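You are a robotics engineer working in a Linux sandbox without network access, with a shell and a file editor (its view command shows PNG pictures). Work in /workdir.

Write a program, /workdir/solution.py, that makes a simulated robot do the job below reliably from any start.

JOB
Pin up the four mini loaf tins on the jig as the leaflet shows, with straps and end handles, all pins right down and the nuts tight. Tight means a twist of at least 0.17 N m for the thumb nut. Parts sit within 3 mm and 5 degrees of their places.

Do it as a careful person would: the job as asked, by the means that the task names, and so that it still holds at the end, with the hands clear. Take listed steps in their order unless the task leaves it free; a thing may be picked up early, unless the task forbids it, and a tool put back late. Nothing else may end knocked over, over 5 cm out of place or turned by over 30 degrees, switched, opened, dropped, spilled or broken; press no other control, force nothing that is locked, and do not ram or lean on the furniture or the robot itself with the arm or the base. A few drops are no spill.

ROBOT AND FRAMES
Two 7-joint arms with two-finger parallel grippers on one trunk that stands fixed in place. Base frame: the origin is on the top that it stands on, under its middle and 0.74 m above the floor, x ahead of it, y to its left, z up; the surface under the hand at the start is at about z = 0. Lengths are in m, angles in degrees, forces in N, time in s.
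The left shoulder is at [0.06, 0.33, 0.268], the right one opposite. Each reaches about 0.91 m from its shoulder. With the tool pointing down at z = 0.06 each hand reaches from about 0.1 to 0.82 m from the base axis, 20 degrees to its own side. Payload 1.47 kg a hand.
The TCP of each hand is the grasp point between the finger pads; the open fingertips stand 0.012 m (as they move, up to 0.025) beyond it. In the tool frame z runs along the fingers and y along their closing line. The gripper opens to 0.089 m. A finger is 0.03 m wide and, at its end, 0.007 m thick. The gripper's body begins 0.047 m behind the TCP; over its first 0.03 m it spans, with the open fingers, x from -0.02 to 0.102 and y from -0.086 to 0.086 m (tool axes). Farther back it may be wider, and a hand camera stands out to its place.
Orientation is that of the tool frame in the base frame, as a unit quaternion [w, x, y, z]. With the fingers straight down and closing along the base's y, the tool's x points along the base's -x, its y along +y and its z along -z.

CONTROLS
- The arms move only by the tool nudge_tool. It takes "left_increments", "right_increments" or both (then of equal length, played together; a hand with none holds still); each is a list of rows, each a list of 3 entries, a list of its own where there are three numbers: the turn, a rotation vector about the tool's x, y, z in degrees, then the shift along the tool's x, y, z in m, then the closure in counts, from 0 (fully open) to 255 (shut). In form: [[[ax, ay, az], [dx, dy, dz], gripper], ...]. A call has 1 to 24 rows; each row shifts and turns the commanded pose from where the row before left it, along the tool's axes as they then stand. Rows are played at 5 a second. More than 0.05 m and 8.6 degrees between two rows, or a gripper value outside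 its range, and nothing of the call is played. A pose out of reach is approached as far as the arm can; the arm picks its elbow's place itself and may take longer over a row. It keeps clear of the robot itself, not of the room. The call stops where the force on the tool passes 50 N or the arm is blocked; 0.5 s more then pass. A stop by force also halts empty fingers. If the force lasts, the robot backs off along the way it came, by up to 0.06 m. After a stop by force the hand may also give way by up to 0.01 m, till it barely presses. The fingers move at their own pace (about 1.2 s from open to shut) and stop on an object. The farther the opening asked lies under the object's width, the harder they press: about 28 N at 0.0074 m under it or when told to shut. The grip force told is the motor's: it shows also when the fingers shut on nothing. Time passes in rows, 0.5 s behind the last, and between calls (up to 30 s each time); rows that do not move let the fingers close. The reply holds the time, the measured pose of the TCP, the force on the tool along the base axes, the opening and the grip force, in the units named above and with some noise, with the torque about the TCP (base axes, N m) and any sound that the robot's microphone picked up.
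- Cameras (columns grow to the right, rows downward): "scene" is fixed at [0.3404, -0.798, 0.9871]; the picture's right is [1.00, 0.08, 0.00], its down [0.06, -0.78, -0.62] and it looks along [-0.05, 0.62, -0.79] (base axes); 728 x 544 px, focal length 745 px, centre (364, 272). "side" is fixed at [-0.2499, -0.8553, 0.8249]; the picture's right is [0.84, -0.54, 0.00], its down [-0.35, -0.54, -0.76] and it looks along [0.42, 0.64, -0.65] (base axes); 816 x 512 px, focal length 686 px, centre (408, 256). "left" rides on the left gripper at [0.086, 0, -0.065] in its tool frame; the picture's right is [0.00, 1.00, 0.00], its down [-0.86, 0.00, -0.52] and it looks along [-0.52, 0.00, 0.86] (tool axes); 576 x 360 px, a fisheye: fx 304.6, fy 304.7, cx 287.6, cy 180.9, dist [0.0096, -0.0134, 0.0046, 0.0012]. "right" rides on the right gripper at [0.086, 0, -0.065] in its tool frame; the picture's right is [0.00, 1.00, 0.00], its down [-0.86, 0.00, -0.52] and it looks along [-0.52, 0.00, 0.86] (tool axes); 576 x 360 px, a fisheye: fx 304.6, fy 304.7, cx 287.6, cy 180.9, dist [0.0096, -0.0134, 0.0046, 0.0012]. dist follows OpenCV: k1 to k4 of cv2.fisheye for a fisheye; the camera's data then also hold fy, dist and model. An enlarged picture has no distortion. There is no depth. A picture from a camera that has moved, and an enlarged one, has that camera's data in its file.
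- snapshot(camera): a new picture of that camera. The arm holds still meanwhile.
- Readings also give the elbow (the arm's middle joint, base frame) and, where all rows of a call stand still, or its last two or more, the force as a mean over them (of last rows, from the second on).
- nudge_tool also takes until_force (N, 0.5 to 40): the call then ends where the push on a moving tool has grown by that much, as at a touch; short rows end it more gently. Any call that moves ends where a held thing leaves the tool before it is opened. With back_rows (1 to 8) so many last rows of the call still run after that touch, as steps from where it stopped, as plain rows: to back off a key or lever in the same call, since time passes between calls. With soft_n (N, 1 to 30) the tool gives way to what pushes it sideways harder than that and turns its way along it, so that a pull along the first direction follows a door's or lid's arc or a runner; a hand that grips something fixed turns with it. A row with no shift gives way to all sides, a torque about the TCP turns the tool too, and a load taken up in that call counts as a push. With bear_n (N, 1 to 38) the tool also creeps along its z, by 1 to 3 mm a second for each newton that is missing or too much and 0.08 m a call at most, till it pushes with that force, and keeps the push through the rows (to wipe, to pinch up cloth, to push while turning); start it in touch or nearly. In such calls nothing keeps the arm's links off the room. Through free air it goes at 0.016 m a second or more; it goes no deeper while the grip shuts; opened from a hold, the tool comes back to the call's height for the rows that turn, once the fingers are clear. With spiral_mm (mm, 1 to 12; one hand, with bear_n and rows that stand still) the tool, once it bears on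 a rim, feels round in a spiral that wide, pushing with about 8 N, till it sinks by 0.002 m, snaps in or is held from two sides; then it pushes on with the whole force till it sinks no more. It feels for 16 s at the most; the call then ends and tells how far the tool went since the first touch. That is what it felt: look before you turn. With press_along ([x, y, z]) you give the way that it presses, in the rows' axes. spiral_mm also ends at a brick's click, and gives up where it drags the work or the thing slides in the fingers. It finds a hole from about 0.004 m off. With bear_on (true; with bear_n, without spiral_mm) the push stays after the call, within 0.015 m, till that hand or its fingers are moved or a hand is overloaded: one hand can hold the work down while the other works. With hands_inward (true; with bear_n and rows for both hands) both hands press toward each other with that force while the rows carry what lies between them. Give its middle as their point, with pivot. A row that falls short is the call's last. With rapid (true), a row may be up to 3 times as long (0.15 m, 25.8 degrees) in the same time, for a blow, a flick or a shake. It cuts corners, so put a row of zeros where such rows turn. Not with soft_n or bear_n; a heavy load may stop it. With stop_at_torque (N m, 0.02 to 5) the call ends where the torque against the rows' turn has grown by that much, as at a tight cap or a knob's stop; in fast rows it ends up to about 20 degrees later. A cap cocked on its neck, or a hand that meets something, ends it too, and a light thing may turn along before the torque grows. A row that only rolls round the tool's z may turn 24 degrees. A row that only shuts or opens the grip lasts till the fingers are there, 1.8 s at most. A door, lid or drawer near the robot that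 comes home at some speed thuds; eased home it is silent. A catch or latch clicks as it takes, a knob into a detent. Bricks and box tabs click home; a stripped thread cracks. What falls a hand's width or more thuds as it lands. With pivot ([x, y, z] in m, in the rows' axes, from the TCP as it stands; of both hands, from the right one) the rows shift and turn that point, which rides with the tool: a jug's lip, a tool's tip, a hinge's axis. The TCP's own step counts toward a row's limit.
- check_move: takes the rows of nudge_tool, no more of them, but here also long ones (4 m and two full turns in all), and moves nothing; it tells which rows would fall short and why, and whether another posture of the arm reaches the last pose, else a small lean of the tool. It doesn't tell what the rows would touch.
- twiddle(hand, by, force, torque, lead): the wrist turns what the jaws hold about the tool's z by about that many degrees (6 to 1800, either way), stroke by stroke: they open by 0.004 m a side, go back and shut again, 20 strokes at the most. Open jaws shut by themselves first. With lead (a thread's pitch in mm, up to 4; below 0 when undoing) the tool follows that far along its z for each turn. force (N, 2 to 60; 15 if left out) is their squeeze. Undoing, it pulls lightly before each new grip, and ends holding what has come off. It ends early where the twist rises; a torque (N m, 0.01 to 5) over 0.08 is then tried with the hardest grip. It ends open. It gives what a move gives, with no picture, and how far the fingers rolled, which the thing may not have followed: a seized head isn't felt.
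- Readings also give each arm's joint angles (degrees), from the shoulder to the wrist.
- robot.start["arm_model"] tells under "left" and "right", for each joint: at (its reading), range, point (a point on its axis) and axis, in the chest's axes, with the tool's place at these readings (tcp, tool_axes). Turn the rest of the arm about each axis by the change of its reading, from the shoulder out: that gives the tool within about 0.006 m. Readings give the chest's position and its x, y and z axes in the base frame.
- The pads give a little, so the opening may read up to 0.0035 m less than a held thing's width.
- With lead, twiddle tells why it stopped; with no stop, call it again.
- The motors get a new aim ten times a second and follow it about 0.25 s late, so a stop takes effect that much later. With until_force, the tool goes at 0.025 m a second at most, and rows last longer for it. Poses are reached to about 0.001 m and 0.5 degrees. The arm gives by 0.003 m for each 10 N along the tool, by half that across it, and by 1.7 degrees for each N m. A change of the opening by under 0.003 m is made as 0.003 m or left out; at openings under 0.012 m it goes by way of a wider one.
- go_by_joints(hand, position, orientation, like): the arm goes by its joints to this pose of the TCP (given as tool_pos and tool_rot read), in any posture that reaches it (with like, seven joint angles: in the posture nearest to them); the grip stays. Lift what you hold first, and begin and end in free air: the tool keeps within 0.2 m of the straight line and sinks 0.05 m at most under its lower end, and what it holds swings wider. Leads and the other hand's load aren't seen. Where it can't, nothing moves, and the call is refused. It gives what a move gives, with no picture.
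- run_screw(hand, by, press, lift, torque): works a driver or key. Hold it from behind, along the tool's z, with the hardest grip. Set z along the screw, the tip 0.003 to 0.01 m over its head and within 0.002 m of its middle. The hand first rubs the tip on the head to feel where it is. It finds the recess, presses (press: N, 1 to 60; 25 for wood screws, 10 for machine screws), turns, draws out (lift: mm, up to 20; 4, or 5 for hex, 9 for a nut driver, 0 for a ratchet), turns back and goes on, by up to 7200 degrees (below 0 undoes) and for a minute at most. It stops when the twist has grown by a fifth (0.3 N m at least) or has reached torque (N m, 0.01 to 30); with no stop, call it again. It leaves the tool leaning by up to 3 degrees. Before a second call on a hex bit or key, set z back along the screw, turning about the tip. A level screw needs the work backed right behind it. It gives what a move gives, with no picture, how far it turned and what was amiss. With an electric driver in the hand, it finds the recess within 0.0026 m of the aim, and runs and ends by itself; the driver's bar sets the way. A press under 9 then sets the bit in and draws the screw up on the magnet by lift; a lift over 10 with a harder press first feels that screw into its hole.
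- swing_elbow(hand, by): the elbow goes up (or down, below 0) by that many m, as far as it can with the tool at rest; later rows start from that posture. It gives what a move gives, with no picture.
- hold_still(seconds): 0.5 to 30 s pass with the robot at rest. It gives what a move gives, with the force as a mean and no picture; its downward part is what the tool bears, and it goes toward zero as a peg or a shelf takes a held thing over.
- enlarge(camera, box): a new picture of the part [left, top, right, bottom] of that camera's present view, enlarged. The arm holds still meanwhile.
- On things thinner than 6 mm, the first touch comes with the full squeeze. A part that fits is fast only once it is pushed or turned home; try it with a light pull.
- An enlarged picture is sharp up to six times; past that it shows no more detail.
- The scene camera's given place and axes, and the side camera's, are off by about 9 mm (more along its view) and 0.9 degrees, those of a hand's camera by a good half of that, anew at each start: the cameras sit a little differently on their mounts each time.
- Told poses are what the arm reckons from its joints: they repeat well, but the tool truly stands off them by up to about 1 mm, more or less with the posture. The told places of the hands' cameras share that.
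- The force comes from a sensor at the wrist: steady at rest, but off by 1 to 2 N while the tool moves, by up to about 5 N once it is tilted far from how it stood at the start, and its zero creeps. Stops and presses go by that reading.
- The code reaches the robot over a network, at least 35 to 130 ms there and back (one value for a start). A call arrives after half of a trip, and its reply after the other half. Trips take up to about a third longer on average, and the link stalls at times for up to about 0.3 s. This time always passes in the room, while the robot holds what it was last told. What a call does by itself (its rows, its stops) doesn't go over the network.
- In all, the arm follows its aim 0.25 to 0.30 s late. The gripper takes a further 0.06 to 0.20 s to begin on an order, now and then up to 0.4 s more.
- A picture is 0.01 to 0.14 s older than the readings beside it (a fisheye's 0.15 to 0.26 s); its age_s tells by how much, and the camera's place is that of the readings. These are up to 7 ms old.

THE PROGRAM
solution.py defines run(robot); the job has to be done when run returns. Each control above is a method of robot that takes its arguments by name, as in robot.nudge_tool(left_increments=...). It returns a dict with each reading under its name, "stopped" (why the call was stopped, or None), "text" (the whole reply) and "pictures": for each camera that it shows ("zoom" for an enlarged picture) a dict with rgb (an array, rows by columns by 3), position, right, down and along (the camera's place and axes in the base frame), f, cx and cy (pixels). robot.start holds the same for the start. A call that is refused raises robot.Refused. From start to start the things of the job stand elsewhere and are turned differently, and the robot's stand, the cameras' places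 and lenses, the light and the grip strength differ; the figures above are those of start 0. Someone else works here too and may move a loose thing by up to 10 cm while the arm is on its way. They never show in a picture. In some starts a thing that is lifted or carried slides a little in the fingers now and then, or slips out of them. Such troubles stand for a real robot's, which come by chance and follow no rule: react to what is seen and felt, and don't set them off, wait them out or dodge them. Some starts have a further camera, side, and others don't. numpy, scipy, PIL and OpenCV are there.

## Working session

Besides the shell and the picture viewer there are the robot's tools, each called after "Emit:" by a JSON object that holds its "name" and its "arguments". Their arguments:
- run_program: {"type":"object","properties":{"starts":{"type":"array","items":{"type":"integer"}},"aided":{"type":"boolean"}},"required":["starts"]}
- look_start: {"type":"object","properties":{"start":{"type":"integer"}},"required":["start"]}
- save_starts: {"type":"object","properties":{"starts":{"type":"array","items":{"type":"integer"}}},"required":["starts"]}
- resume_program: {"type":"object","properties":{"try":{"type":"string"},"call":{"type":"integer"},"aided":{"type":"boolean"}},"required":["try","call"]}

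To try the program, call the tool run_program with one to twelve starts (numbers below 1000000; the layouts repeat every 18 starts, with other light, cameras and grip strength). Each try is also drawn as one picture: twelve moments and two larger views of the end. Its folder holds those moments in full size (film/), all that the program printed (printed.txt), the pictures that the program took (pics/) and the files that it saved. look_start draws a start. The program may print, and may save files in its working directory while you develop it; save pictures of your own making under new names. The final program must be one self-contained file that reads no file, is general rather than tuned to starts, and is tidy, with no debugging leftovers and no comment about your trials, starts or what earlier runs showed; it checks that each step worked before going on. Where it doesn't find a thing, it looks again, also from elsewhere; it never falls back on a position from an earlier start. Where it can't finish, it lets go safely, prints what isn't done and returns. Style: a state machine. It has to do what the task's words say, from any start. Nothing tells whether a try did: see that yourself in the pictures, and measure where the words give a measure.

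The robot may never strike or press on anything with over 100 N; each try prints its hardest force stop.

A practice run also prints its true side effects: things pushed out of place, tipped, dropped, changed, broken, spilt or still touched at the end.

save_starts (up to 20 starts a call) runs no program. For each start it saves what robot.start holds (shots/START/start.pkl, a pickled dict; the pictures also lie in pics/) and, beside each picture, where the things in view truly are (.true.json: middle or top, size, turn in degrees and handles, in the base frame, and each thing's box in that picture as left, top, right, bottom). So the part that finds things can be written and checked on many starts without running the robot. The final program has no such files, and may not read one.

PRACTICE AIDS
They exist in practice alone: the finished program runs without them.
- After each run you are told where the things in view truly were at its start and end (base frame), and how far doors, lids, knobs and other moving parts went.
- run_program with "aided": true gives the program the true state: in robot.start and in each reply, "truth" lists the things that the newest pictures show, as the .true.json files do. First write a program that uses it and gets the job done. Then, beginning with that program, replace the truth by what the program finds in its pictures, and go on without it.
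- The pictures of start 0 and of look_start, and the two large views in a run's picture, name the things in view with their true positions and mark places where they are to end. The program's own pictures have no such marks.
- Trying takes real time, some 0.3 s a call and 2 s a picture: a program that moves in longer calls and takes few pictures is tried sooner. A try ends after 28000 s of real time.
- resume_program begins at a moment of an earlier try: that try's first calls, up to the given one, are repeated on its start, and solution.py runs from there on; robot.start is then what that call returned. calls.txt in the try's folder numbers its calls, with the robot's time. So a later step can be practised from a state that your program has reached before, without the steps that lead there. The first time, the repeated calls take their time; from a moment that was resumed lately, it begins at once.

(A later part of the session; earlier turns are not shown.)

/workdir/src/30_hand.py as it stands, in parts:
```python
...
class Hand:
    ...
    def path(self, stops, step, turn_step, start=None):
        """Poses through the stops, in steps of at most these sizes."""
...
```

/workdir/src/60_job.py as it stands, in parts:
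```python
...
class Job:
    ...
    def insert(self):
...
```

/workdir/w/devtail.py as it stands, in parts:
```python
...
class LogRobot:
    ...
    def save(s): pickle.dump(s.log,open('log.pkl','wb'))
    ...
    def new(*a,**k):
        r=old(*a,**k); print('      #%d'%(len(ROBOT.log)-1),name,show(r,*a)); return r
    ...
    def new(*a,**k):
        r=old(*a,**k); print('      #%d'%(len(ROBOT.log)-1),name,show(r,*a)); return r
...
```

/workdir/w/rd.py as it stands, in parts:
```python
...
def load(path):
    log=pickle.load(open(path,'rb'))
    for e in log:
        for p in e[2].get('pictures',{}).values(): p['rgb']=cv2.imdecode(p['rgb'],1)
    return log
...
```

```bash
cd /workdir && grep -n '!!!!' runs/013_start16/out.txt | cut -c1-170 | tail -14; n=$(grep -n -m1 'end handle' runs/013_start16/out.txt | cut -d: -f1); sed -n "$((n)),$((n+40))p" runs/013_start16/out.txt | cut -c1-230
```

```text
171: 451.6 #320 recover !!!!!!!! the fingers did not close on the end handle
175: 456.2 #327 recover !!!!!!!! the end handle was no longer where it had been seen
184: 495.8 #344 recover !!!!!!!! the left arm did not get there (out of reach)
192: 520.2 #361 recover !!!!!!!! the end handle did not go onto its seat
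197: 529.4 #368 recover !!!!!!!! the end handle did not go onto its seat
202: 540.7 #375 recover !!!!!!!! the end handle did not go onto its seat
207: 553.6 #382 recover !!!!!!!! the end handle did not go onto its seat
212: 565.6 #389 give_up !!!!!!!! the end handle did not go onto its seat
 437.4 #309 next_step ======== end handle [ 0.    -0.176]
 437.4 #309 search 
      #313 spot [[0.444, 0.2], [0.442, 0.127]]
 443.2 #313 approach 
      #317 look_for 0.94 d [-2. -1.] -0.4 err [ 0.7  0.4 -0.5] tilt 0
 448.3 #318 grasp left part [0.4402 0.1259 0.    ] yaw -210 facing 180 lean 0 cost 0.04
 451.6 #320 recover !!!!!!!! the fingers did not close on the end handle
 454.0 #322 approach 
      #326 look_for -0.02 d [-3.8 13.1] -5.6 err [ -8.3 -66.3  -0.5] tilt 0
      #327 spot [[0.409, 0.057]]
 456.2 #327 recover !!!!!!!! the end handle was no longer where it had been seen
 459.5 #328 approach 
      #332 look_for 0.94 d [-0.5 -0.2] 0.0 err [ 0.4  0.1 -0.5] tilt 0
 462.7 #333 grasp left part [ 0.4084  0.0569 -0.    ] yaw -199 facing 180 lean 0 cost 0.01
 467.8 #336 carry w 0.0024 f 20.4
      #338 in_grip 0.83 d [-0.6  0.1  1.4] [-0.2 -0.2 -0. ] err [ 1.3 -0.7  1.6] tilt 0
      #341 nudge_tool {'until_force': 4} [0.3004, 0.2567, 0.11] F [0.2, -0.7, -1.4] w 0.0024 stopped in row 4 (left hand): the force on the tool changed by as much as was asked; the commanded pose now li 
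      #342 nudge_tool {'bear_n': 8, 'spiral_mm': 3.5} [0.2992, 0.2562, 0.0927] F [7.1, -2.5, 3.6] w 0.0024 None ['the left tool went since the first touch:[-0.0019, -0.0004, -0.0005]']
 494.2 #343 check [0.2992, 0.2562, 0.0926]
 495.8 #344 recover !!!!!!!! the left arm did not get there (out of reach)
 497.8 #346 approach 
      #350 look_for 0.94 d [-1.  -0.6] 0.1 err [ 0.7 -0.3 -0.5] tilt 0
 501.2 #351 grasp left part [ 0.4434  0.1997 -0.    ] yaw -7 facing 0 lean 0 cost 1.93
 506.1 #354 carry w 0.0024 f 20.5
      #357 in_grip 0.67 d [0.2 0.1 0.6] [-0.   0.2 -0. ] err [0.4 0.1 0.7] tilt 0
      #360 nudge_tool {'until_force': 4} [0.3013, 0.2561, 0.1095] F [0.1, -0.4, -0.7] w 0.0024 stopped in row 4 (left hand): the force on the tool changed by as much as was asked; the commanded pose now li 
      #361 nudge_tool {'bear_n': 8, 'spiral_mm': 3.5} [0.3007, 0.2563, 0.1025] F [0.0, 0.0, 0.2] w 0.0024 stopped in row 2 (left hand): it sank and bears again, or is held from two sides; the commanded pose is now th ['the left to
 520.2 #361 recover !!!!!!!! the end handle did not go onto its seat
 521.2 #362 carry w 0.0024 f 20.8
      #364 in_grip 0.68 d [0.4 0.1 0.8] [-0.1  0.  -0. ] err [-0.6  0.   0.9] tilt 0
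      #367 nudge_tool {'until_force': 4} [0.3017, 0.2561, 0.1093] F [-0.3, -0.3, -0.9] w 0.0024 stopped in row 4 (left hand): the force on the tool changed by as much as was asked; the commanded pose now li 
      #368 nudge_tool {'bear_n': 8, 'spiral_mm': 3.5} [0.3005, 0.2564, 0.1026] F [-0.3, 0.2, 0.5] w 0.0024 stopped in row 2 (left hand): it sank and bears again, or is held from two sides; the commanded pose is now th ['the left t
 529.4 #368 recover !!!!!!!! the end handle did not go onto its seat
 530.4 #369 carry w 0.0024 f 21.0
      #371 in_grip 0.69 d [0.3 0.1 0.5] [-0.1  0.1 -0. ] err [-1.1  0.1  1.7] tilt 0
      #374 nudge_tool {'until_force': 4} [0.3026, 0.2565, 0.1098] F [0.2, 0.0, -1.1] w 0.0024 stopped in row 3 (left hand): the force on the tool changed by as much as was asked; the commanded pose now li 
      #375 nudge_tool {'bear_n': 8, 'spiral_mm': 3.5} [0.3001, 0.256, 0.1027] F [-0.3, -0.2, 0.4] w 0.0024 stopped in row 2 (left hand): it sank and bears again, or is held from two sides; the commanded pose is now th ['the left t
 540.7 #375 recover !!!!!!!! the end handle did not go onto its seat
 541.7 #376 carry w 0.0024 f 20.5
      #378 in_grip 0.67 d [0.1 0.  0.4] [-0.  0. -0.] err [-0.9 -1.   1.4] tilt 0
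      #381 nudge_tool {'until_force': 4} [0.3035, 0.2564, 0.1098] F [-0.1, -0.1, -1.1] w 0.0024 stopped in row 3 (left hand): the force on the tool changed by as much as was asked; the commanded pose now li 
```

```bash
cd /workdir && cat > w/txt.py <<'E'
import sys,pickle
sys.path.insert(0,'/workdir/w')
import numpy as np
L=pickle.load(open(sys.argv[1]+'/log.pkl','rb'))
for i in map(int,sys.argv[2:]):
    n,k,d,_=L[i]
    rows=k.get('left_increments') or k.get('right_increments')
    print('#',i,n,{a:v for a,v in k.items() if 'incr' not in a}, 'rows',len(rows) if rows else '', np.round(np.sum([r[1] for r in rows],0),4) if rows else '', np.round(np.sum([r[0] for r in rows],0),1) if rows else '',rows[-1][2] if rows else '')
    side='left' if 'left_increments' in k or k.get('hand')=='left' else 'right'
    t=d['text']
    print('   ',' | '.join(l for l in t.split('\n') if not l.startswith(('left' if side=='right' else 'right','chest')) and 'truth' not in l)[:900])
E
python3 w/txt.py runs/013_start14 256 257 258 259 260 269 270 271
```

```text
# 256 nudge_tool {'until_force': 4} rows 11 [ 0.0006 -0.0001  0.026 ] [ 0.  0. -0.] 255
    t: 356.7 | left_tool_pos: [0.3335, 0.0097, 0.1038] | left_tool_rot: [-0.004, 0.923, -0.384, -0.01] | left_wrist_force: [-0.7, 0.3, -0.3] | left_moment: [-0.05, -0.06, -0.01] | left_width: 0.0137 | left_grip_force: 27.7 | left_joint angles: [27.3, 2.9, 22.2, 136.0, -1.5, 42.5, 5.4] | left_elbow: [0.1071, 0.2828, 0.5581] | left joints allow a turn about the tool's z of: [180.0, -170.0] | stopped in row 8 (left hand): the force on the tool changed by as much as was asked; the commanded pose now lies on the row's line, as far along as the tool got
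# 257 nudge_tool {'bear_n': 12, 'spiral_mm': 3.5, 'press_along': [0.021454249209385972, 0.00019534477250879596, 0.9997698120223882]} rows 2 [ 0. -0.  0.] [-0. -0. -0.] 255
    t: 374.5 | left_tool_pos: [0.3328, 0.0104, 0.0911] | left_tool_rot: [-0.005, 0.92, -0.391, -0.01] | left_wrist_force: [-4.5, 6.1, 10.6] | left_mean force: [-0.99, 1.19, 7.53] | left_moment: [0.04, 0.11, -0.01] | left_width: 0.0133 | left_grip_force: 27.8 | left_joint angles: [27.3, 4.5, 22.2, 136.7, -2.6, 40.5, 5.4] | left_elbow: [0.1151, 0.2799, 0.556] | left joints allow a turn about the tool's z of: [180.0, -170.0] | the left tool went since the first touch: [-0.0006, 0.001, -0.0024]
# 258 nudge_tool {} rows 1 [-0.  0.  0.] [ 0.  0. -0.] 178
    t: 376.1 | left_tool_pos: [0.3327, 0.0102, 0.0911] | left_tool_rot: [-0.005, 0.92, -0.391, -0.011] | left_wrist_force: [-0.3, 0.6, 0.3] | left_mean force: [-0.29, 0.84, 0.37] | left_moment: [-0.11, -0.02, -0.01] | left_width: 0.0274 | left_grip_force: 0.0 | left_joint angles: [27.3, 4.5, 22.2, 136.6, -2.6, 40.6, 5.4] | left_elbow: [0.1152, 0.2789, 0.556] | left joints allow a turn about the tool's z of: [180.0, -170.0]
# 259 nudge_tool {} rows 4 [-0.0009 -0.0001 -0.04  ] [ 0.  0. -0.] 178
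    t: 377.5 | left_tool_pos: [0.3333, 0.0096, 0.1267] | left_tool_rot: [-0.005, 0.919, -0.395, -0.009] | left_wrist_force: [-0.2, 0.5, -0.2] | left_mean force: [-0.5, 0.57, 0.17] | left_moment: [-0.08, -0.02, -0.01] | left_width: 0.0274 | left_grip_force: 0.1 | left_joint angles: [27.1, 0.0, 22.5, 134.8, 0.0, 46.4, 3.0] | left_elbow: [0.0942, 0.29, 0.561] | left joints allow a turn about the tool's z of: [170.0, -170.0]
# 260 nudge_tool {} rows 1 [-0.  0.  0.] [ 0. -0.  0.] 174
    t: 378.3 | left_tool_pos: [0.3333, 0.0096, 0.1267] | left_tool_rot: [-0.005, 0.919, -0.395, -0.009] | left_wrist_force: [-0.3, 0.5, 0.1] | left_mean force: [-0.37, 0.52, -0.03] | left_moment: [-0.09, -0.03, -0.01] | left_width: 0.0274 | left_grip_force: 0.1 | left_joint angles: [27.1, 0.0, 22.5, 134.8, 0.0, 46.4, 3.1] | left_elbow: [0.0942, 0.29, 0.561] | left joints allow a turn about the tool's z of: [170.0, -170.0]
# 269 nudge_tool {} rows 4 [-0.    0.   -0.04] [-0.  0. -0.] 255
    t: 387.9 | left_tool_pos: [0.1956, -0.2059, 0.0964] | left_tool_rot: [0.001, 0.708, -0.707, 0.001] | left_wrist_force: [-0.1, 0.4, -0.4] | left_moment: [-0.06, 0.01, 0.0] | left_width: 0.0137 | left_grip_force: 28.3 | left_joint angles: [47.2, 28.3, 32.1, 106.6, -19.1, 50.3, -1.4] | left_elbow: [0.161, 0.1798, 0.5049] | left joints allow a turn about the tool's z of: [200.0, -190.0]
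# 270 nudge_tool {} rows 16 [-0.1519 -0.1978 -0.026 ] [  0.   -0.  -44.9] 255
    t: 391.7 | left_tool_pos: [0.3365, 0.007, 0.1309] | left_tool_rot: [0.004, 0.923, -0.385, 0.008] | left_wrist_force: [1.8, -0.6, 15.4] | left_mean force: [1.86, -0.7, 14.93] | left_moment: [-0.11, -0.04, -0.02] | left_width: 0.0137 | left_grip_force: 28.1 | left_joint angles: [26.1, -1.2, 23.3, 135.7, 0.7, 44.4, 3.6] | left_elbow: [0.0891, 0.293, 0.5619] | left joints allow a turn about the tool's z of: [180.0, -170.0]
# 271 nudge_tool {} rows 2 [ 0.0003  0.     -0.015 ] [-0. -0.  0.] 255
    t: 392.7 | left_tool_pos: [0.3329, 0.0104, 0.1358] | left_tool_rot: [0.002, 0.925, -0.381, -0.001] | left_wrist_force: [-0.1, 0.2, -0.4] | left_moment: [-0.05, 0.0, 0.0] | left_width: 0.0137 | left_grip_force: 28.1 | left_joint angles: [26.1, -2.0, 23.3, 135.5, 1.3, 46.4, 3.6] | left_elbow: [0.0849, 0.2951, 0.5629] | left joints allow a turn about the tool's z of: [170.0, -170.0]
```

```bash
cd /workdir && grep -B5 -A7 '!!!!' runs/013_start17/out.txt | cut -c1-200; echo ======; n=$(grep -n -m1 '!!!!' runs/013_start9/out.txt | cut -d: -f1); sed -n "$((n-12)),$((n+30))p" runs/013_start9/out.txt | cut -c1-260
```

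```text
      #28 spot [[0.359, 0.627], [0.209, 0.748], [0.339, 0.751], [0.078, 0.566]]
  45.2 #28 approach 
      #33 look_for 0.94 d [ 0.6 -0.5] 0.6 err [-0.3 -0.5 -0. ] tilt 0
  50.6 #34 grasp left part [ 0.2097  0.7475 -0.    ] yaw 55 facing 0 lean 0 cost 0.10
      #37 nudge_tool {} [0.2095, 0.7468, 0.1156] F [0.2, 0.0, -0.1] w 0.032 stopped in row 7 (left hand): the held thing left the tool; the commanded pose is now the measured one 
  57.2 #37 recover !!!!!!!! the left arm did not get there (stopped in row 7 (left hand): the held thing left the tool; the commanded pose is now the measured one)
  60.2 #39 approach 
      #43 look_for 0.94 d [ 1.7 -0.8] 0.7 err [0.1 0.3 0. ] tilt 0
  65.3 #44 grasp left part [0.3411 0.7503 0.    ] yaw -223 facing 0 lean 0 cost 0.18
  71.6 #47 carry w 0.0499 f 27.1
      #49 in_grip 0.90 d [1.2 0.2 0.6] [-0.1 -0.3 -0. ] err [-0.  -0.2  0.6] tilt 0
      #52 nudge_tool {'until_force': 4} [0.2989, 0.2332, 0.0635] F [1.0, 0.2, 0.7] w 0.0499 stopped in row 19 (left hand): the force on the tool changed by as much as was asked; the commanded pose now
  84.6 #53 check [0.2988, 0.2332, 0.0635]
--
      #115 spot [[0.466, 0.35], [0.418, 0.35]]
 177.2 #115 approach 
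      #119 look_for 0.94 d [-0.3  0.3] -0.1 err [-0.   0.4  0.4] tilt 0
 185.8 #120 grasp left part [0.466  0.3504 0.0142] yaw -270 facing 0 lean 0 cost 1.14
      #123 nudge_tool {} [0.4656, 0.3499, 0.0965] F [0.2, -0.3, -0.2] w 0.0 stopped in row 6 (left hand): the held thing left the tool; the commanded pose is now the measured one 
 191.2 #123 recover !!!!!!!! the left arm did not get there (stopped in row 6 (left hand): the held thing left the tool; the commanded pose is now the measured one)
 193.8 #125 approach 
      #129 look_for 0.92 d [-0.4  0.5] -0.3 err [-0.3  0.4  0.4] tilt 0
 197.1 #130 grasp left part [0.4177 0.3504 0.0142] yaw 90 facing 0 lean 0 cost 2.01
 202.5 #133 carry w 0.0198 f 27.9
      #135 in_grip 0.83 d [-0.1  0.1 -0.3] [-0.1 -0.   0.1] err [-0.1 -0.2  0. ] tilt 0
 211.5 #139 check [0.2673, 0.351, 0.0806]
      #141 look_for 0.66 d [0.4 0.4] -0.2 err [ 0.2 -0.3  1.1] tilt 0
======
      #33 look_for 0.93 d [ 1.7 -0.1] 0.1 err [ 0.1  0.4 -0. ] tilt 0
  50.0 #34 grasp left part [ 0.3941  0.8824 -0.    ] yaw 49 facing 0 lean 0 cost 0.28
  56.4 #37 carry w 0.0497 f 27.1
      #40 in_grip 0.83 d [ 0.5  0.2 -0. ] [-0.1 -0.7 -0.1] err [ 1.5 -0.4 -0. ] tilt 0
      #43 nudge_tool {'until_force': 4} [0.3002, 0.3335, 0.0647] F [-0.4, 0.1, 0.4] w 0.0497 stopped in row 19 (left hand): the force on the tool changed by as much as was asked; the commanded pose now l 
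  70.1 #44 check [0.3002, 0.3335, 0.0646]
      #46 look_for 0.97 d [-0.5  0.5] 0.1 err [ 0.4  0.5 -0.6] tilt 0
  71.9 #46 next_step ======== tin [ 0.    -0.039]
  71.9 #46 approach 
      #51 look_for 0.96 d [-0.5 -1.2] 0.0 err [0.7 0.7 0. ] tilt 0
  77.9 #52 grasp left part [0.1247 0.6407 0.    ] yaw 49 facing 0 lean 0 cost 0.03
      #53 nudge_tool {'until_force': 5} [0.125, 0.6407, 0.0603] F [0.1, 0.2, -0.2] w 0.0675 stopped in row 8 (left hand): the force on the tool changed by as much as was asked; the commanded pose now li 
  80.1 #53 recover !!!!!!!! the fingers met something on the way to the tin
  81.3 #54 approach 
      #59 look_for 0.19 d [-10.3   3.8] -10.5 err [48.4 43.5  0. ] tilt 0
      #60 spot [[0.068, 0.603]]
  84.4 #60 recover !!!!!!!! the tin was no longer where it had been seen
  86.3 #61 approach 
      #66 look_for 0.97 d [ 0.  -1.5] 0.4 err [ 0.8 -0.   0. ] tilt 0
  91.5 #67 grasp left part [0.3848 0.709  0.    ] yaw 13 facing 0 lean 0 cost 0.05
  97.9 #70 carry w 0.0500 f 27.5
      #72 in_grip 0.88 d [ 0.5  0.5 -0.1] [-0.5 -0.5 -0. ] err [ 0.7 -0.2 -0.3] tilt 0
      #75 nudge_tool {'until_force': 4} [0.2995, 0.4118, 0.064] F [0.8, -1.8, 0.0] w 0.05 stopped in row 19 (left hand): the force on the tool changed by as much as was asked; the commanded pose now l 
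 109.2 #76 check [0.2996, 0.4118, 0.064]
      #78 look_for 0.94 d [-0.5  0.8] 0.0 err [ 0.3 -0.2 -0.6] tilt 0
 111.0 #78 next_step ======== tin [0.    0.039]
 111.0 #78 approach 
      #82 look_for 0.93 d [-0.7 -1.6] 0.3 err [ 0.9  0.8 -0. ] tilt 0
 116.0 #83 grasp left part [ 0.0669  0.6018 -0.    ] yaw 46 facing 0 lean 0 cost 0.03
 122.5 #86 carry w 0.0500 f 27.2
      #88 in_grip 0.91 d [ 0.4  0.1 -0.1] [-0.1 -0.4  0.1] err [ 1.5 -0.7 -0.7] tilt 0
      #91 nudge_tool {'until_force': 4} [0.3, 0.4891, 0.064] F [0.2, 0.1, 0.7] w 0.05 stopped in row 19 (left hand): the force on the tool changed by as much as was asked; the commanded pose now l 
 133.8 #92 check [0.299, 0.4895, 0.0641]
      #94 look_for 0.97 d [-0.4  0.4] 0.1 err [ 0.3  0.4 -0.6] tilt 0
 135.6 #94 next_step ======== tin [0.    0.117]
 135.6 #94 approach 
      #98 look_for 0.91 d [-1.1  1.5] -0.4 err [-0.4  1.3 -0. ] tilt 0
 142.5 #99 grasp left part [ 0.2516  0.8843 -0.    ] yaw -266 facing 0 lean 0 cost 0.63
 148.9 #102 carry w 0.0500 f 27.5
      #104 in_grip 0.75 d [ 1.3  0.4 -3.9] [-0.5 -0.9  0.2] err [ 1.6 -0.6  0.1] tilt 0
      #106 in_grip 0.89 d [-0.5  0.1 -0.3] [0.  0.2 0. ] err [ 1.6 -0.7 -0.3] tilt 1
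      #109 nudge_tool {'until_force': 4} [0.3009, 0.5672, 0.0687] F [2.6, -1.3, 0.3] w 0.0486 stopped in row 19 (left hand): the force on the tool changed by as much as was asked; the commanded pose now l 
 162.1 #110 check [0.2994, 0.5668, 0.0685]
```

```bash
cd /workdir && grep -n '!!!!' runs/013_start9/out.txt | cut -c1-170;  n=$(grep -n '#405 recover' runs/013_start9/out.txt | cut -d: -f1); sed -n "$((n-8)),$((n+30))p" runs/013_start9/out.txt | cut -c1-300
```

```text
20:  80.1 #53 recover !!!!!!!! the fingers met something on the way to the tin
24:  84.4 #60 recover !!!!!!!! the tin was no longer where it had been seen
180: 471.5 #331 recover !!!!!!!! the left arm did not get there (stopped in row 9 (left hand): the held thing left the tool; the commanded pose is now the measured one)
208: 545.2 #384 recover !!!!!!!! the thumb nut was not made out between the fingers
215: 554.3 #392 recover !!!!!!!! the controller broke the call off; the robot may have moved
221: 617.0 #405 recover !!!!!!!! the left arm did not get there (stopped in row 6 (left hand): the held thing left the tool; the commanded pose is now the measured one)
226: 630.5 #415 recover !!!!!!!! the left arm did not get there (out of reach)
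227: 631.5 #416 recover !!!!!!!! the left arm did not get there (out of reach)
229: 634.0 #418 recover !!!!!!!! the left arm did not get there (out of reach)
230: 635.0 #419 recover !!!!!!!! the left arm did not get there (out of reach)
234: 638.8 #423 give_up !!!!!!!! the left arm did not get there (out of reach)
 553.3 #391 tighten 
      REFUSED twiddle the controller broke the call off; the robot may have moved
 554.3 #392 recover !!!!!!!! the controller broke the call off; the robot may have moved
 600.6 #394 approach 
      #400 look_for 0.93 d [0.6 0.5] -0.0 
 610.9 #401 grasp left part [0.2817 0.0952 0.004 ] yaw 0 facing 0 lean -15 cost 0.55
 615.3 #404 carry w 0.0248 f 27.4
      #405 nudge_tool {} [0.2829, 0.165, 0.1607] F [0.0, 0.3, 0.3] w 0.0 stopped in row 6 (left hand): the held thing left the tool; the commanded pose is now the measured one ['heard:thud']
 617.0 #405 recover !!!!!!!! the left arm did not get there (stopped in row 6 (left hand): the held thing left the tool; the commanded pose is now the measured one)
 618.6 #406 approach 
      #410 look_for 0.92 d [ 0.5 -0.7] -0.0 
 622.7 #411 grasp left part [0.3248 0.0947 0.004 ] yaw 0 facing -45 lean -15 cost 0.55
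 627.1 #414 carry w 0.0248 f 27.8
 630.5 #415 recover !!!!!!!! the left arm did not get there (out of reach)
 631.5 #416 recover !!!!!!!! the left arm did not get there (out of reach)
 632.6 #417 carry w 0.0234 f 28.1
 634.0 #418 recover !!!!!!!! the left arm did not get there (out of reach)
 635.0 #419 recover !!!!!!!! the left arm did not get there (out of reach)
 636.0 #420 carry w 0.0234 f 28.2
      #422 in_grip 0.67 d [-1.8  1.4  4.2] [  0.6   1.6 -46.5] 
      #422 sight_socket [0. 0.]
 638.8 #423 give_up !!!!!!!! the left arm did not get there (out of reach)
Stopped because the left arm did not get there (out of reach). Not done: 4 x thumb nut
 638.8 #423 retreat 
The hand is not parked: the left arm did not get there (out of reach).
END t 640.0
```

View /workdir/runs/013_start9/film.png

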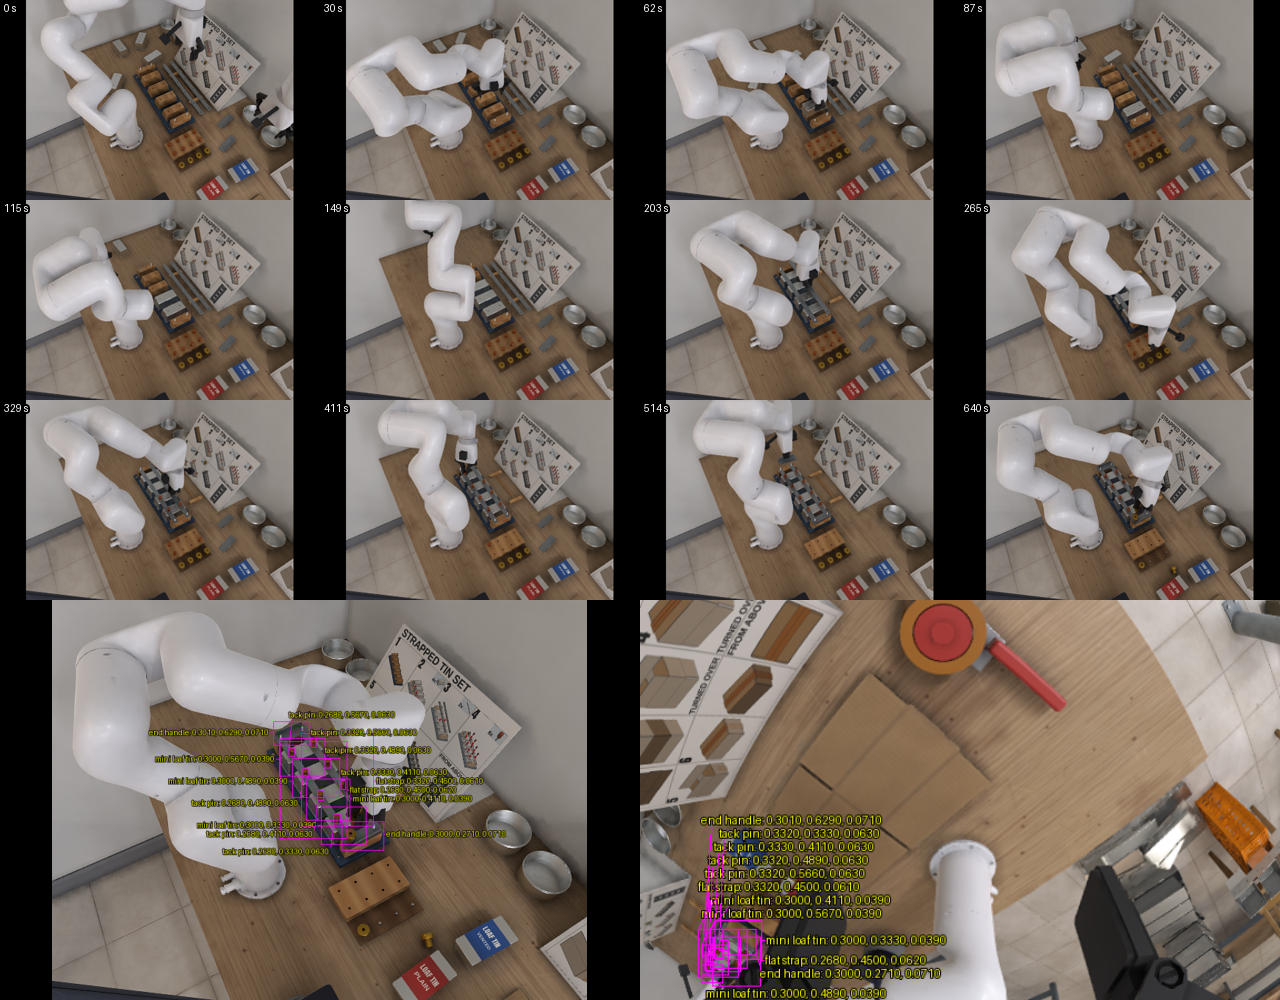

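```bash
cd /workdir && sed -n "174,216p" runs/013_start9/out.txt | cut -c1-220; python3 w/txt.py runs/013_start9 390 391 392 393 394 | cut -c1-700; tail -n +385 runs/013_start9/calls.txt | head -12 | cut -c1-200; ls runs/013_start9 runs/013_start9/film
```

```text
      #322 spot [[0.436, 0.087], [0.502, 0.184]]
 458.1 #322 approach 
      #326 look_for 0.96 d [-0.3 -0.3] -0.0 err [ 0.3  0.3 -0.5] tilt 0
 463.6 #327 grasp left part [ 0.5017  0.1832 -0.    ] yaw -169 facing 180 lean 0 cost 0.04
 469.2 #330 carry w 0.0024 f 24.5
      #331 nudge_tool {} [0.3607, 0.2312, 0.1604] F [0.0, 0.4, 0.5] w 0.0 stopped in row 9 (left hand): the held thing left the tool; the commanded pose is now the measured one ['heard:thud']
 471.5 #331 recover !!!!!!!! the left arm did not get there (stopped in row 9 (left hand): the held thing left the tool; the commanded pose is now the measured one)
 472.7 #332 approach 
      #336 look_for 0.96 d [-1.  -0.3] 0.4 err [ 0.5  0.7 -0.5] tilt 0
 476.3 #337 grasp left part [ 0.4348  0.0866 -0.    ] yaw -166 facing 180 lean 0 cost 0.08
 481.7 #340 carry w 0.0024 f 24.7
      #342 in_grip 0.83 d [-0.7  0.   0.8] [-0.1 -0.1  0. ] err [ 1.  -0.5  0.3] tilt 0
      #345 nudge_tool {'until_force': 4} [0.3, 0.2568, 0.0933] F [0.1, 0.2, 0.4] w 0.0024 stopped in row 10 (left hand): the force on the tool changed by as much as was asked; the commanded pose now l 
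 491.4 #346 check [0.3, 0.2568, 0.093]
      #348 look_for 0.65 d [-0.3  0.2] -0.8 err [-1.3  0.2 -0.6] tilt 0
 493.0 #348 next_step ======== end handle [0.    0.176]
 493.0 #348 search 
      #352 spot [[0.408, 0.24]]
 497.5 #352 approach 
      #356 look_for 0.97 d [-0.5 -0.5] -0.0 err [ 0.1 -0.2 -0.5] tilt 0
 503.1 #357 grasp left part [ 0.4076  0.2397 -0.    ] yaw -171 facing 180 lean 0 cost 0.55
 508.5 #360 carry w 0.0024 f 24.6
      #363 in_grip 0.75 d [-0.3  0.7  0. ] [-0.1 -0.7 -0.4] err [-1.2 -0.4 -0.3] tilt 0
      #366 nudge_tool {'until_force': 4} [0.3003, 0.6435, 0.0933] F [0.1, 1.0, 0.3] w 0.0024 stopped in row 10 (left hand): the force on the tool changed by as much as was asked; the commanded pose now l 
 521.6 #367 check [0.3003, 0.6438, 0.0933]
      #369 look_for 0.65 d [ 0.5 -0.2] 0.2 err [ 0.1 -1.2 -0.6] tilt 0
 523.2 #369 next_step ======== thumb nut [-0.032 -0.176]
 523.2 #369 search 
      #374 spot [[0.281, 0.095], [0.324, 0.095], [0.24, 0.094]]
 532.9 #374 approach 
      #378 look_for 0.94 d [-1.6  0.8] -0.0 
 537.5 #379 grasp left part [0.2388 0.0952 0.004 ] yaw 0 facing 0 lean -15 cost 0.54
 542.0 #382 carry w 0.0248 f 27.8
      #384 in_grip 0.47 d [-0.9 -0.4 -0.8] [ 0.2  0.1 -1.8] 
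 545.2 #384 recover !!!!!!!! the thumb nut was not made out between the fingers
 546.5 #385 carry w 0.0248 f 27.2
      #387 in_grip 0.61 d [-0.6 -0.3 -0.5] [ 0.4  0.5 -1.9] 
      #387 sight_socket [-0.6  0.6]
      #390 nudge_tool {'until_force': 4} [0.2736, 0.2801, 0.1168] F [0.3, 0.4, 0.3] w 0.0248 stopped in row 7 (left hand): the force on the tool changed by as much as was asked; the commanded pose now li 
 553.3 #391 tighten 
      REFUSED twiddle the controller broke the call off; the robot may have moved
 554.3 #392 recover !!!!!!!! the controller broke the call off; the robot may have moved
 600.6 #394 approach 
# 390 nudge_tool {'until_force': 4} rows 7 [ 0.0037 -0.0001  0.0146] [-0.  0.  0.] 255
    t: 552.1 | left_tool_pos: [0.2736, 0.2801, 0.1168] | left_tool_rot: [0.05, 0.916, 0.381, -0.117] | left_wrist_force: [0.3, 0.4, 0.3] | left_moment: [-0.02, -0.01, 0.01] | left_width: 0.0248 | left_grip_force: 27.1 | left_joint angles: [9.3, -35.4, -6.6, 166.6, 8.6, 58.4, 44.3] | left_elbow: [-0.0649, 0.3561, 0.5369] | left joints allow a turn about the tool's z of: [280.0, -170.0] | stopped in row 7 (left hand): the force on the tool changed by as much as was asked; the commanded pose now lies on the row's line, as far along as the tool got
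# 391 nudge_tool {} rows 1 [0. 0. 0.] [0. 0. 0.] 146
    t: 553.3 | left_tool_pos: [0.2735, 0.2801, 0.1167] | left_tool_rot: [0.05, 0.916, 0.381, -0.117] | left_wrist_force: [-0.2, 0.2, -0.1] | left_mean force: [-0.09, 0.25, 0.0] | left_moment: [-0.03, -0.03, 0.01] | left_width: 0.0381 | left_grip_force: 0.0 | left_joint angles: [9.3, -35.4, -6.6, 166.6, 8.6, 58.4, 44.3] | left_elbow: [-0.0649, 0.3561, 0.5369] | left joints allow a turn about the tool's z of: [280.0, -170.0]
# 392 nudge_tool {} rows 2 [-0.0075  0.0001  0.0039] [ 0.2 14.6 -0. ] 146
    t: 554.3 | left_tool_pos: [0.2678, 0.2746, 0.1146] | left_tool_rot: [0.001, 0.923, 0.385, 0.0] | left_wrist_force: [0.4, 0.3, -0.3] | left_moment: [-0.04, 0.07, -0.01] | left_width: 0.0381 | left_grip_force: 0.2 | left_joint angles: [10.5, -48.2, 5.5, 174.5, 5.1, 53.5, 56.4] | left_elbow: [-0.1209, 0.3589, 0.5021] | left joints allow a turn about the tool's z of: [290.0, -150.0]
# 393 nudge_tool {} rows 1 [0. 0. 0.] [-0.  0.  0.] 145
    t: 599.4 | left_tool_pos: [0.268, 0.2739, 0.1132] | left_tool_rot: [0.002, 0.287, 0.958, 0.0] | left_wrist_force: [-0.1, 0.4, -0.1] | left_mean force: [-0.06, 0.41, -0.09] | left_moment: [-0.06, -0.01, -0.01] | left_width: 0.0381 | left_grip_force: 0.1 | left_joint angles: [52.9, -59.9, -44.2, 172.0, -41.6, 65.6, -166.6] | left_elbow: [-0.052, 0.539, 0.448] | left joints allow a turn about the tool's z of: [30.0, -360.0]
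# 394 nudge_tool {} rows 3 [-0.   -0.   -0.04] [-0. -0. -0.] 145
    t: 600.6 | left_tool_pos: [0.268, 0.2735, 0.1533] | left_tool_rot: [0.002, 0.287, 0.958, 0.001] | left_wrist_force: [-0.1, -0.1, 0.0] | left_moment: [0.01, -0.02, -0.01] | left_width: 0.0381 | left_grip_force: 0.1 | left_joint angles: [57.0, -66.3, -40.4, 167.4, -37.9, 75.9, -164.8] | left_elbow: [-0.0491, 0.56, 0.4229] | left joints allow a turn about the tool's z of: [40.0, -360.0]
385 546.5 s nudge_tool
386 548.0 s nudge_tool
387 548.1 s enlarge
388 549.2 s nudge_tool
389 550.0 s nudge_tool
390 552.1 s nudge_tool
391 553.3 s nudge_tool
392 554.3 s nudge_tool
393 599.4 s nudge_tool
394 600.6 s nudge_tool
395 601.8 s swing_elbow
396 601.9 s check_move
runs/013_start9:
calls.txt
film
film.png
log.pkl
out.txt
pics
printed.txt
solution.py

runs/013_start9/film:
00_0s.png
01_30s.png
02_62s.png
03_87s.png
04_115s.png
05_149s.png
06_203s.png
07_265s.png
08_329s.png
09_411s.png
10_514s.png
11_640s.png
```

```bash
cd /workdir && cat > w/tw.py <<'E'
import sys,pickle
import numpy as np
for r in sys.argv[1:]:
    L=pickle.load(open(r+'/log.pkl','rb')); print(r)
    for i,(n,k,d,w) in enumerate(L):
        if n=='twiddle':
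            s=k['hand']; p=L[i-1][2]
            print(i,s,d[s+'_tool_pos'],'from',np.round(p[s+'_joint angles']).astype(int),'to',np.round(d[s+'_joint angles']).astype(int),'dt %.0f real %.0f'%(d['t']-p['t'],w-L[i-1][3]),d.get('fingers rolled'),d.get('strokes'),str(d['stopped'])[:20])
E
python3 w/tw.py runs/013_start3 runs/013_start4 runs/013_start17; python3 - <<'E'
import pickle
L=pickle.load(open('/workdir/runs/013_start9/log.pkl','rb'))
print(L[393][3]-L[392][3])
E
```

```text
runs/013_start3
378 left [0.2682, 0.2741, 0.1128] from [  2 -49  17 174  15  55  49] to [  57  -63  -49  171  -46   69 -176] dt 65 real 58 1170.0 7 None
380 left [0.2676, 0.2742, 0.1116] from [  58  -64  -50  171  -47   70 -174] to [  57  -64  -49  172  -46   69 -176] dt 61 real 57 900.0 6 None
382 left [0.2678, 0.2742, 0.1115] from [  59  -65  -50  171  -47   70 -175] to [  40  -52  -30  173  -28   58 -102] dt 26 real 31 130.0 3 the twist at the wri
406 left [0.3317, 0.274, 0.1122] from [-16 -32  30 163  21  48  40] to [  58  -41  -50  162  -39   54 -175] dt 65 real 55 1160.0 7 None
408 left [0.3316, 0.2739, 0.1096] from [  59  -42  -52  162  -40   54 -174] to [  59  -40  -51  162  -39   54 -176] dt 61 real 71 900.0 6 None
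410 left [0.3317, 0.2741, 0.1091] from [  59  -41  -51  162  -39   54 -176] to [  41  -32  -32  163  -23   46 -111] dt 26 real 37 136.0 3 the twist at the wri
435 left [0.2681, 0.6255, 0.1133] from [-33 -11 -23 149  -6  42  40] to [   6  -20  -61  147  -26   46 -175] dt 65 real 60 1130.0 7 None
437 left [0.2681, 0.6257, 0.1108] from [   6  -20  -62  148  -26   45 -176] to [   8  -20  -64  147  -26   45 -176] dt 61 real 65 900.0 6 None
439 left [0.268, 0.626, 0.1106] from [   9  -22  -64  148  -28   45 -174] to [  -3  -16  -53  148  -19   43 -133] dt 26 real 36 154.0 3 the twist at the wri
463 left [0.3316, 0.6251, 0.1141] from [-43  -3  -4 140   0  42  -2] to [ -23   -3  -25  140    0   43 -153] dt 64 real 93 1050.0 7 None
465 left [0.3316, 0.6259, 0.1113] from [ -23   -3  -25  141   -2   42 -152] to [ -20   -3  -27  141   -1   41 -152] dt 61 real 153 900.0 6 None
467 left [0.3315, 0.6253, 0.1108] from [ -20   -3  -27  141   -2   42 -152] to [-24  -3 -23 141  -2  41   4] dt 36 real 107 253.0 4 the twist at the wri
runs/013_start4
358 left [0.2685, 0.0736, 0.1123] from [ 33 -18  19 154   8  42  45] to [  55  -16   -4  155   -2   41 -158] dt 64 real 53 1110.0 7 None
360 left [0.2684, 0.0735, 0.11] from [  55  -16   -4  154   -2   42 -158] to [  53  -16   -2  155   -2   40 -158] dt 62 real 61 900.0 6 None
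362 left [0.2678, 0.0745, 0.1077] from [  54  -16   -2  155   -2   41 -158] to [ 34 -16  17 154   6  42 -31] dt 80 real 123 578.0 9 the twist at the wri
384 left [0.3321, 0.0735, 0.1118] from [ 23  -8  20 146   4  42  40] to [  36   -8    8  146    1   41 -157] dt 64 real 56 1100.0 7 None
386 left [0.3326, 0.0737, 0.109] from [  36   -8    8  146    2   41 -159] to [  34   -7    9  146    2   42 -159] dt 62 real 69 900.0 6 None
388 left [0.3318, 0.0739, 0.1083] from [  34   -7    9  146    2   41 -160] to [ 20  -8  24 146   5  41  36] dt 37 real 52 217.0 4 the twist at the wri
412 left [0.268, 0.4264, 0.111] from [-24 -42  -1 172  -1  51  65] to [  17  -56  -48  170  -44   64 -174] dt 66 real 58 1170.0 7 None
414 left [0.2689, 0.4258, 0.1083] from [  18  -57  -48  170  -44   64 -173] to [  16  -55  -47  170  -43   62 -175] dt 61 real 71 900.0 6 None
416 left [0.2683, 0.4264, 0.1096] from [  17  -56  -48  170  -44   63 -174] to [  0 -46 -30 172 -27  54 -97] dt 26 real 37 129.0 3 the twist at the wri
441 left [0.3321, 0.4257, 0.1126] from [-29 -26  11 162   7  44 -25] to [  21  -34  -43  162  -32   48 -175] dt 64 real 142 1080.0 7 None
443 left [0.3324, 0.4258, 0.1096] from [  23  -34  -46  160  -32   50 -175] to [  23  -34  -45  161  -32   49 -175] dt 61 real 138 900.0 6 None
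445 left [0.3323, 0.4266, 0.1093] from [  23  -34  -46  161  -32   49 -176] to [ 26 -36 -49 160 -34  50 -89] dt 76 real 256 396.0 9 the twist at the wri
runs/013_start17
391 left [0.2679, 0.1748, 0.1111] from [ 18 -36  21 167  16  48 -21] to [  84  -48  -52  164  -44   59 -176] dt 64 real 64 1100.0 7 None
393 left [0.2678, 0.175, 0.108] from [  86  -49  -53  164  -45   60 -174] to [  72  -40  -41  166  -33   51 -175] dt 62 real 66 890.0 6 None
395 left [0.268, 0.1745, 0.1091] from [  74  -41  -42  166  -33   52 -174] to [ 39 -33  -2 168  -2  45 -31] dt 33 real 45 183.0 4 the twist at the wri
418 left [0.3317, 0.1743, 0.1129] from [ 23 -20   7 157   4  43  27] to [  79  -30  -51  156  -32   48 -175] dt 65 real 54 1130.0 7 None
420 left [0.3316, 0.1736, 0.1095] from [  80  -31  -52  156  -33   48 -175] to [  79  -29  -51  156  -32   48 -176] dt 61 real 60 900.0 6 None
422 left [0.3322, 0.1745, 0.1098] from [  80  -30  -53  156  -33   48 -175] to [ 50 -21 -21 158 -11  42 -70] dt 34 real 55 141.0 4 the twist at the wri
447 left [0.2676, 0.5262, 0.1126] from [ -9 -32 -37 161 -26  48  18] to [   8  -43  -55  160  -43   55 -170] dt 65 real 64 1100.0 7 None
449 left [0.2677, 0.5262, 0.1099] from [   9  -42  -56  160  -42   56 -170] to [   6  -40  -53  161  -40   53 -172] dt 61 real 64 900.0 6 None
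451 left [0.2679, 0.5265, 0.1098] from [   8  -40  -55  160  -41   54 -172] to [   1  -36  -48  161  -34   50 -141] dt 27 real 39 155.0 3 the twist at the wri
481 left [0.3309, 0.5261, 0.1124] from [-30 -16  -7 153  -3  42   8] to [  27  -33  -64  151  -39   51 -175] dt 65 real 106 1110.0 7 None
483 left [0.331, 0.5263, 0.1095] from [  28  -32  -65  151  -38   51 -176] to [  29  -33  -66  151  -40   52 -176] dt 62 real 163 900.0 6 None
485 left [0.3315, 0.526, 0.1099] from [  30  -34  -67  151  -42   52 -174] to [  18  -25  -56  153  -29   46 -138] dt 26 real 79 149.0 3 the twist at the wri
502.8197479248047
```

```bash
cd /workdir && cat w/mont.py; ls runs/013_start9/pics | sed -n '1,3p;60,200p' | tr '\n' ' ' | cut -c1-1500
```

```text
import sys
from PIL import Image, ImageDraw
out,cols,scale=sys.argv[1],int(sys.argv[2]),float(sys.argv[3]); fs=sys.argv[4:]
ims=[Image.open(f).convert('RGB') for f in fs]
ims=[i.resize((int(i.width*scale),int(i.height*scale)),Image.LANCZOS) for i in ims]
w=max(i.width for i in ims);h=max(i.height for i in ims)
W=Image.new('RGB',(w*cols,h*((len(ims)+cols-1)//cols)))
d=ImageDraw.Draw(W)
for k,i in enumerate(ims):
    W.paste(i,((k%cols)*w,(k//cols)*h)); d.text(((k%cols)*w+3,(k//cols)*h+3),'/'.join(fs[k].split('/')[-3::2]),fill=(255,255,0))
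W.save(out)
000_left.json 000_left.png 000_right.json 142_zoom.png 149_zoom.json 149_zoom.png 156_zoom.json 156_zoom.png 160_zoom.json 160_zoom.png 167_zoom.json 167_zoom.png 173_zoom.json 173_zoom.png 178_left.json 178_left.png 183_zoom.json 183_zoom.png 190_zoom.json 190_zoom.png 198_zoom.json 198_zoom.png 207_zoom.json 207_zoom.png 214_zoom.json 214_zoom.png 221_zoom.json 221_zoom.png 229_zoom.json 229_zoom.png 236_zoom.json 236_zoom.png 242_zoom.json 242_zoom.png 251_zoom.json 251_zoom.png 257_zoom.json 257_zoom.png 264_zoom.json 264_zoom.png 272_zoom.json 272_zoom.png 279_zoom.json 279_zoom.png 285_zoom.json 285_zoom.png 294_zoom.json 294_zoom.png 301_zoom.json 301_zoom.png 307_zoom.json 307_zoom.png 316_zoom.json 316_zoom.png 322_zoom.json 322_zoom.png 330_zoom.json 330_zoom.png 339_zoom.json 339_zoom.png 346_zoom.json 346_zoom.png 352_zoom.json 352_zoom.png 361_left.json 361_left.png 365_zoom.json 365_zoom.png 375_zoom.json 375_zoom.png 382_zoom.json 382_zoom.png 388_zoom.json 388_zoom.png 392_left.json 392_left.png 396_zoom.json 396_zoom.png 404_zoom.json 404_zoom.png 410_zoom.json 410_zoom.png 415_left.json 415_left.png 419_zoom.json 419_zoom.png 426_zoom.json 426_zoom.png 429_zoom.json 429_zoom.png 444_zoom.json 444_zoom.png 454_zoom.json 454_zoom.png 467_zoom.json 467_zoom.png 
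```

```bash
cd /workdir/runs/013_start9/pics && python3 ../../../w/mont.py /workdir/w/m1.png 3 0.62 415_left.png 419_zoom.png 426_zoom.png 429_zoom.png 467_zoom.png 190_zoom.png && python3 -c "
from PIL import Image; print(Image.open('/workdir/w/m1.png').size)"
```

```text
(1071, 714)
```

View /workdir/w/m1.png

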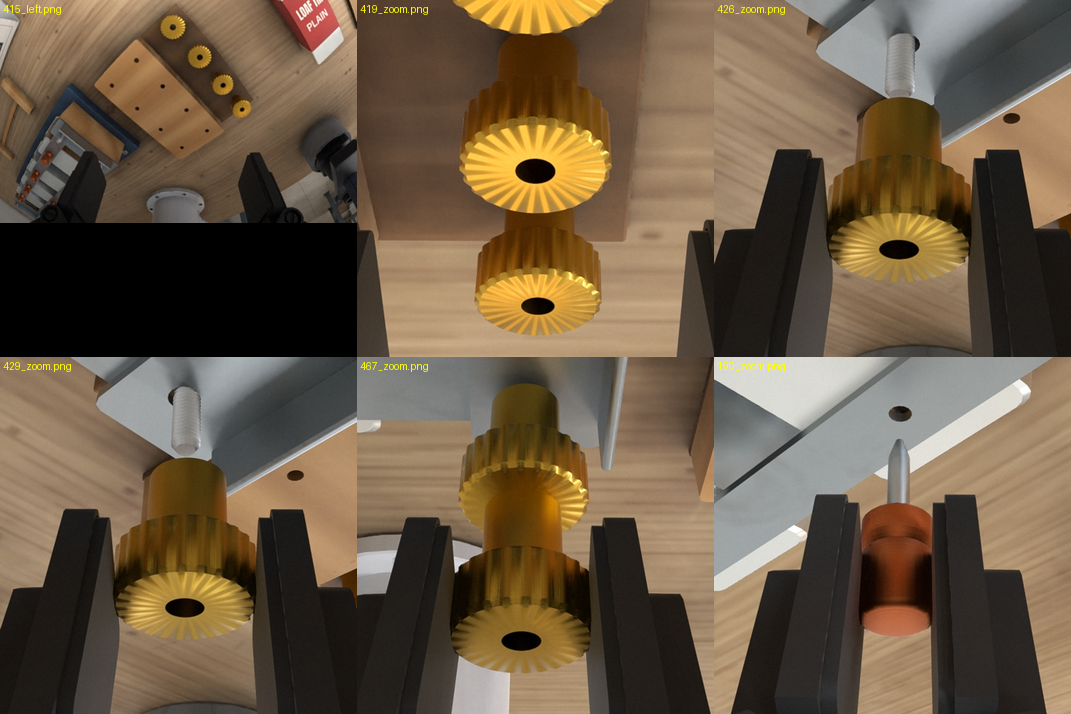

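```bash
cd /workdir && python3 - <<'E'
from PIL import Image
import json,numpy as np
ims=[]
for cam in('scene','side'):
    im=Image.open(f'shots/0/pics/000_{cam}.png') if __import__('os').path.exists(f'shots/0/pics/000_{cam}.png') else Image.open(f'runs/013_start0/pics/000_{cam}.png')
    j=json.load(open(f'start0/pics/000_{cam}.json'))
    for p in ([0.317,-0.0449,0.3689],[0.1867,-0.7099,0.3304]):
        d=np.array(p)-j['position']; z=d@j['along']; u=j['cx']+j['f']*(d@j['right'])/z; v=j['cy']+j['f']*(d@j['down'])/z
        print(cam,u,v,z)
        ims.append(im.crop((int(u-90),int(v-120),int(u+90),int(v+60))).resize((540,540),Image.LANCZOS))
W=Image.new('RGB',(1080,1080))
for k,i in enumerate(ims): W.paste(i,(k%2*540,k//2*540))
W.resize((900,900)).save('w/m1.png')
E
ls runs/00[1-9]_start0/pics | grep zoom | wc -l; ls w
```

```text
scene 393.9846583422812 107.47433568045898 0.9509290499999999
scene 176.06141067668582 692.5430631258243 0.57848195
side 430.9052886530618 66.91457745311266 1.0493299399999998
side 739.92924282491 424.55410345891266 0.5936455199999999
60
a.png
b.png
ba.py
base.py
build.sh
d1.py
d2.py
d3.py
d4.py
d5.py
d6.py
data.pkl
devtail.py
exp.py
lay.py
lib.py
logrobot.py
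m1.png
mkdata.py
mont.py
o1.txt
o2.txt
o3.txt
probe.py
probe2.py
rd.py
scenes0.png
scenes1.png
t1.py
t2.py
t3.py
t4.py
t5.py
t6.py
t7.py
t8.py
t9.py
tw.py
txt.py
```

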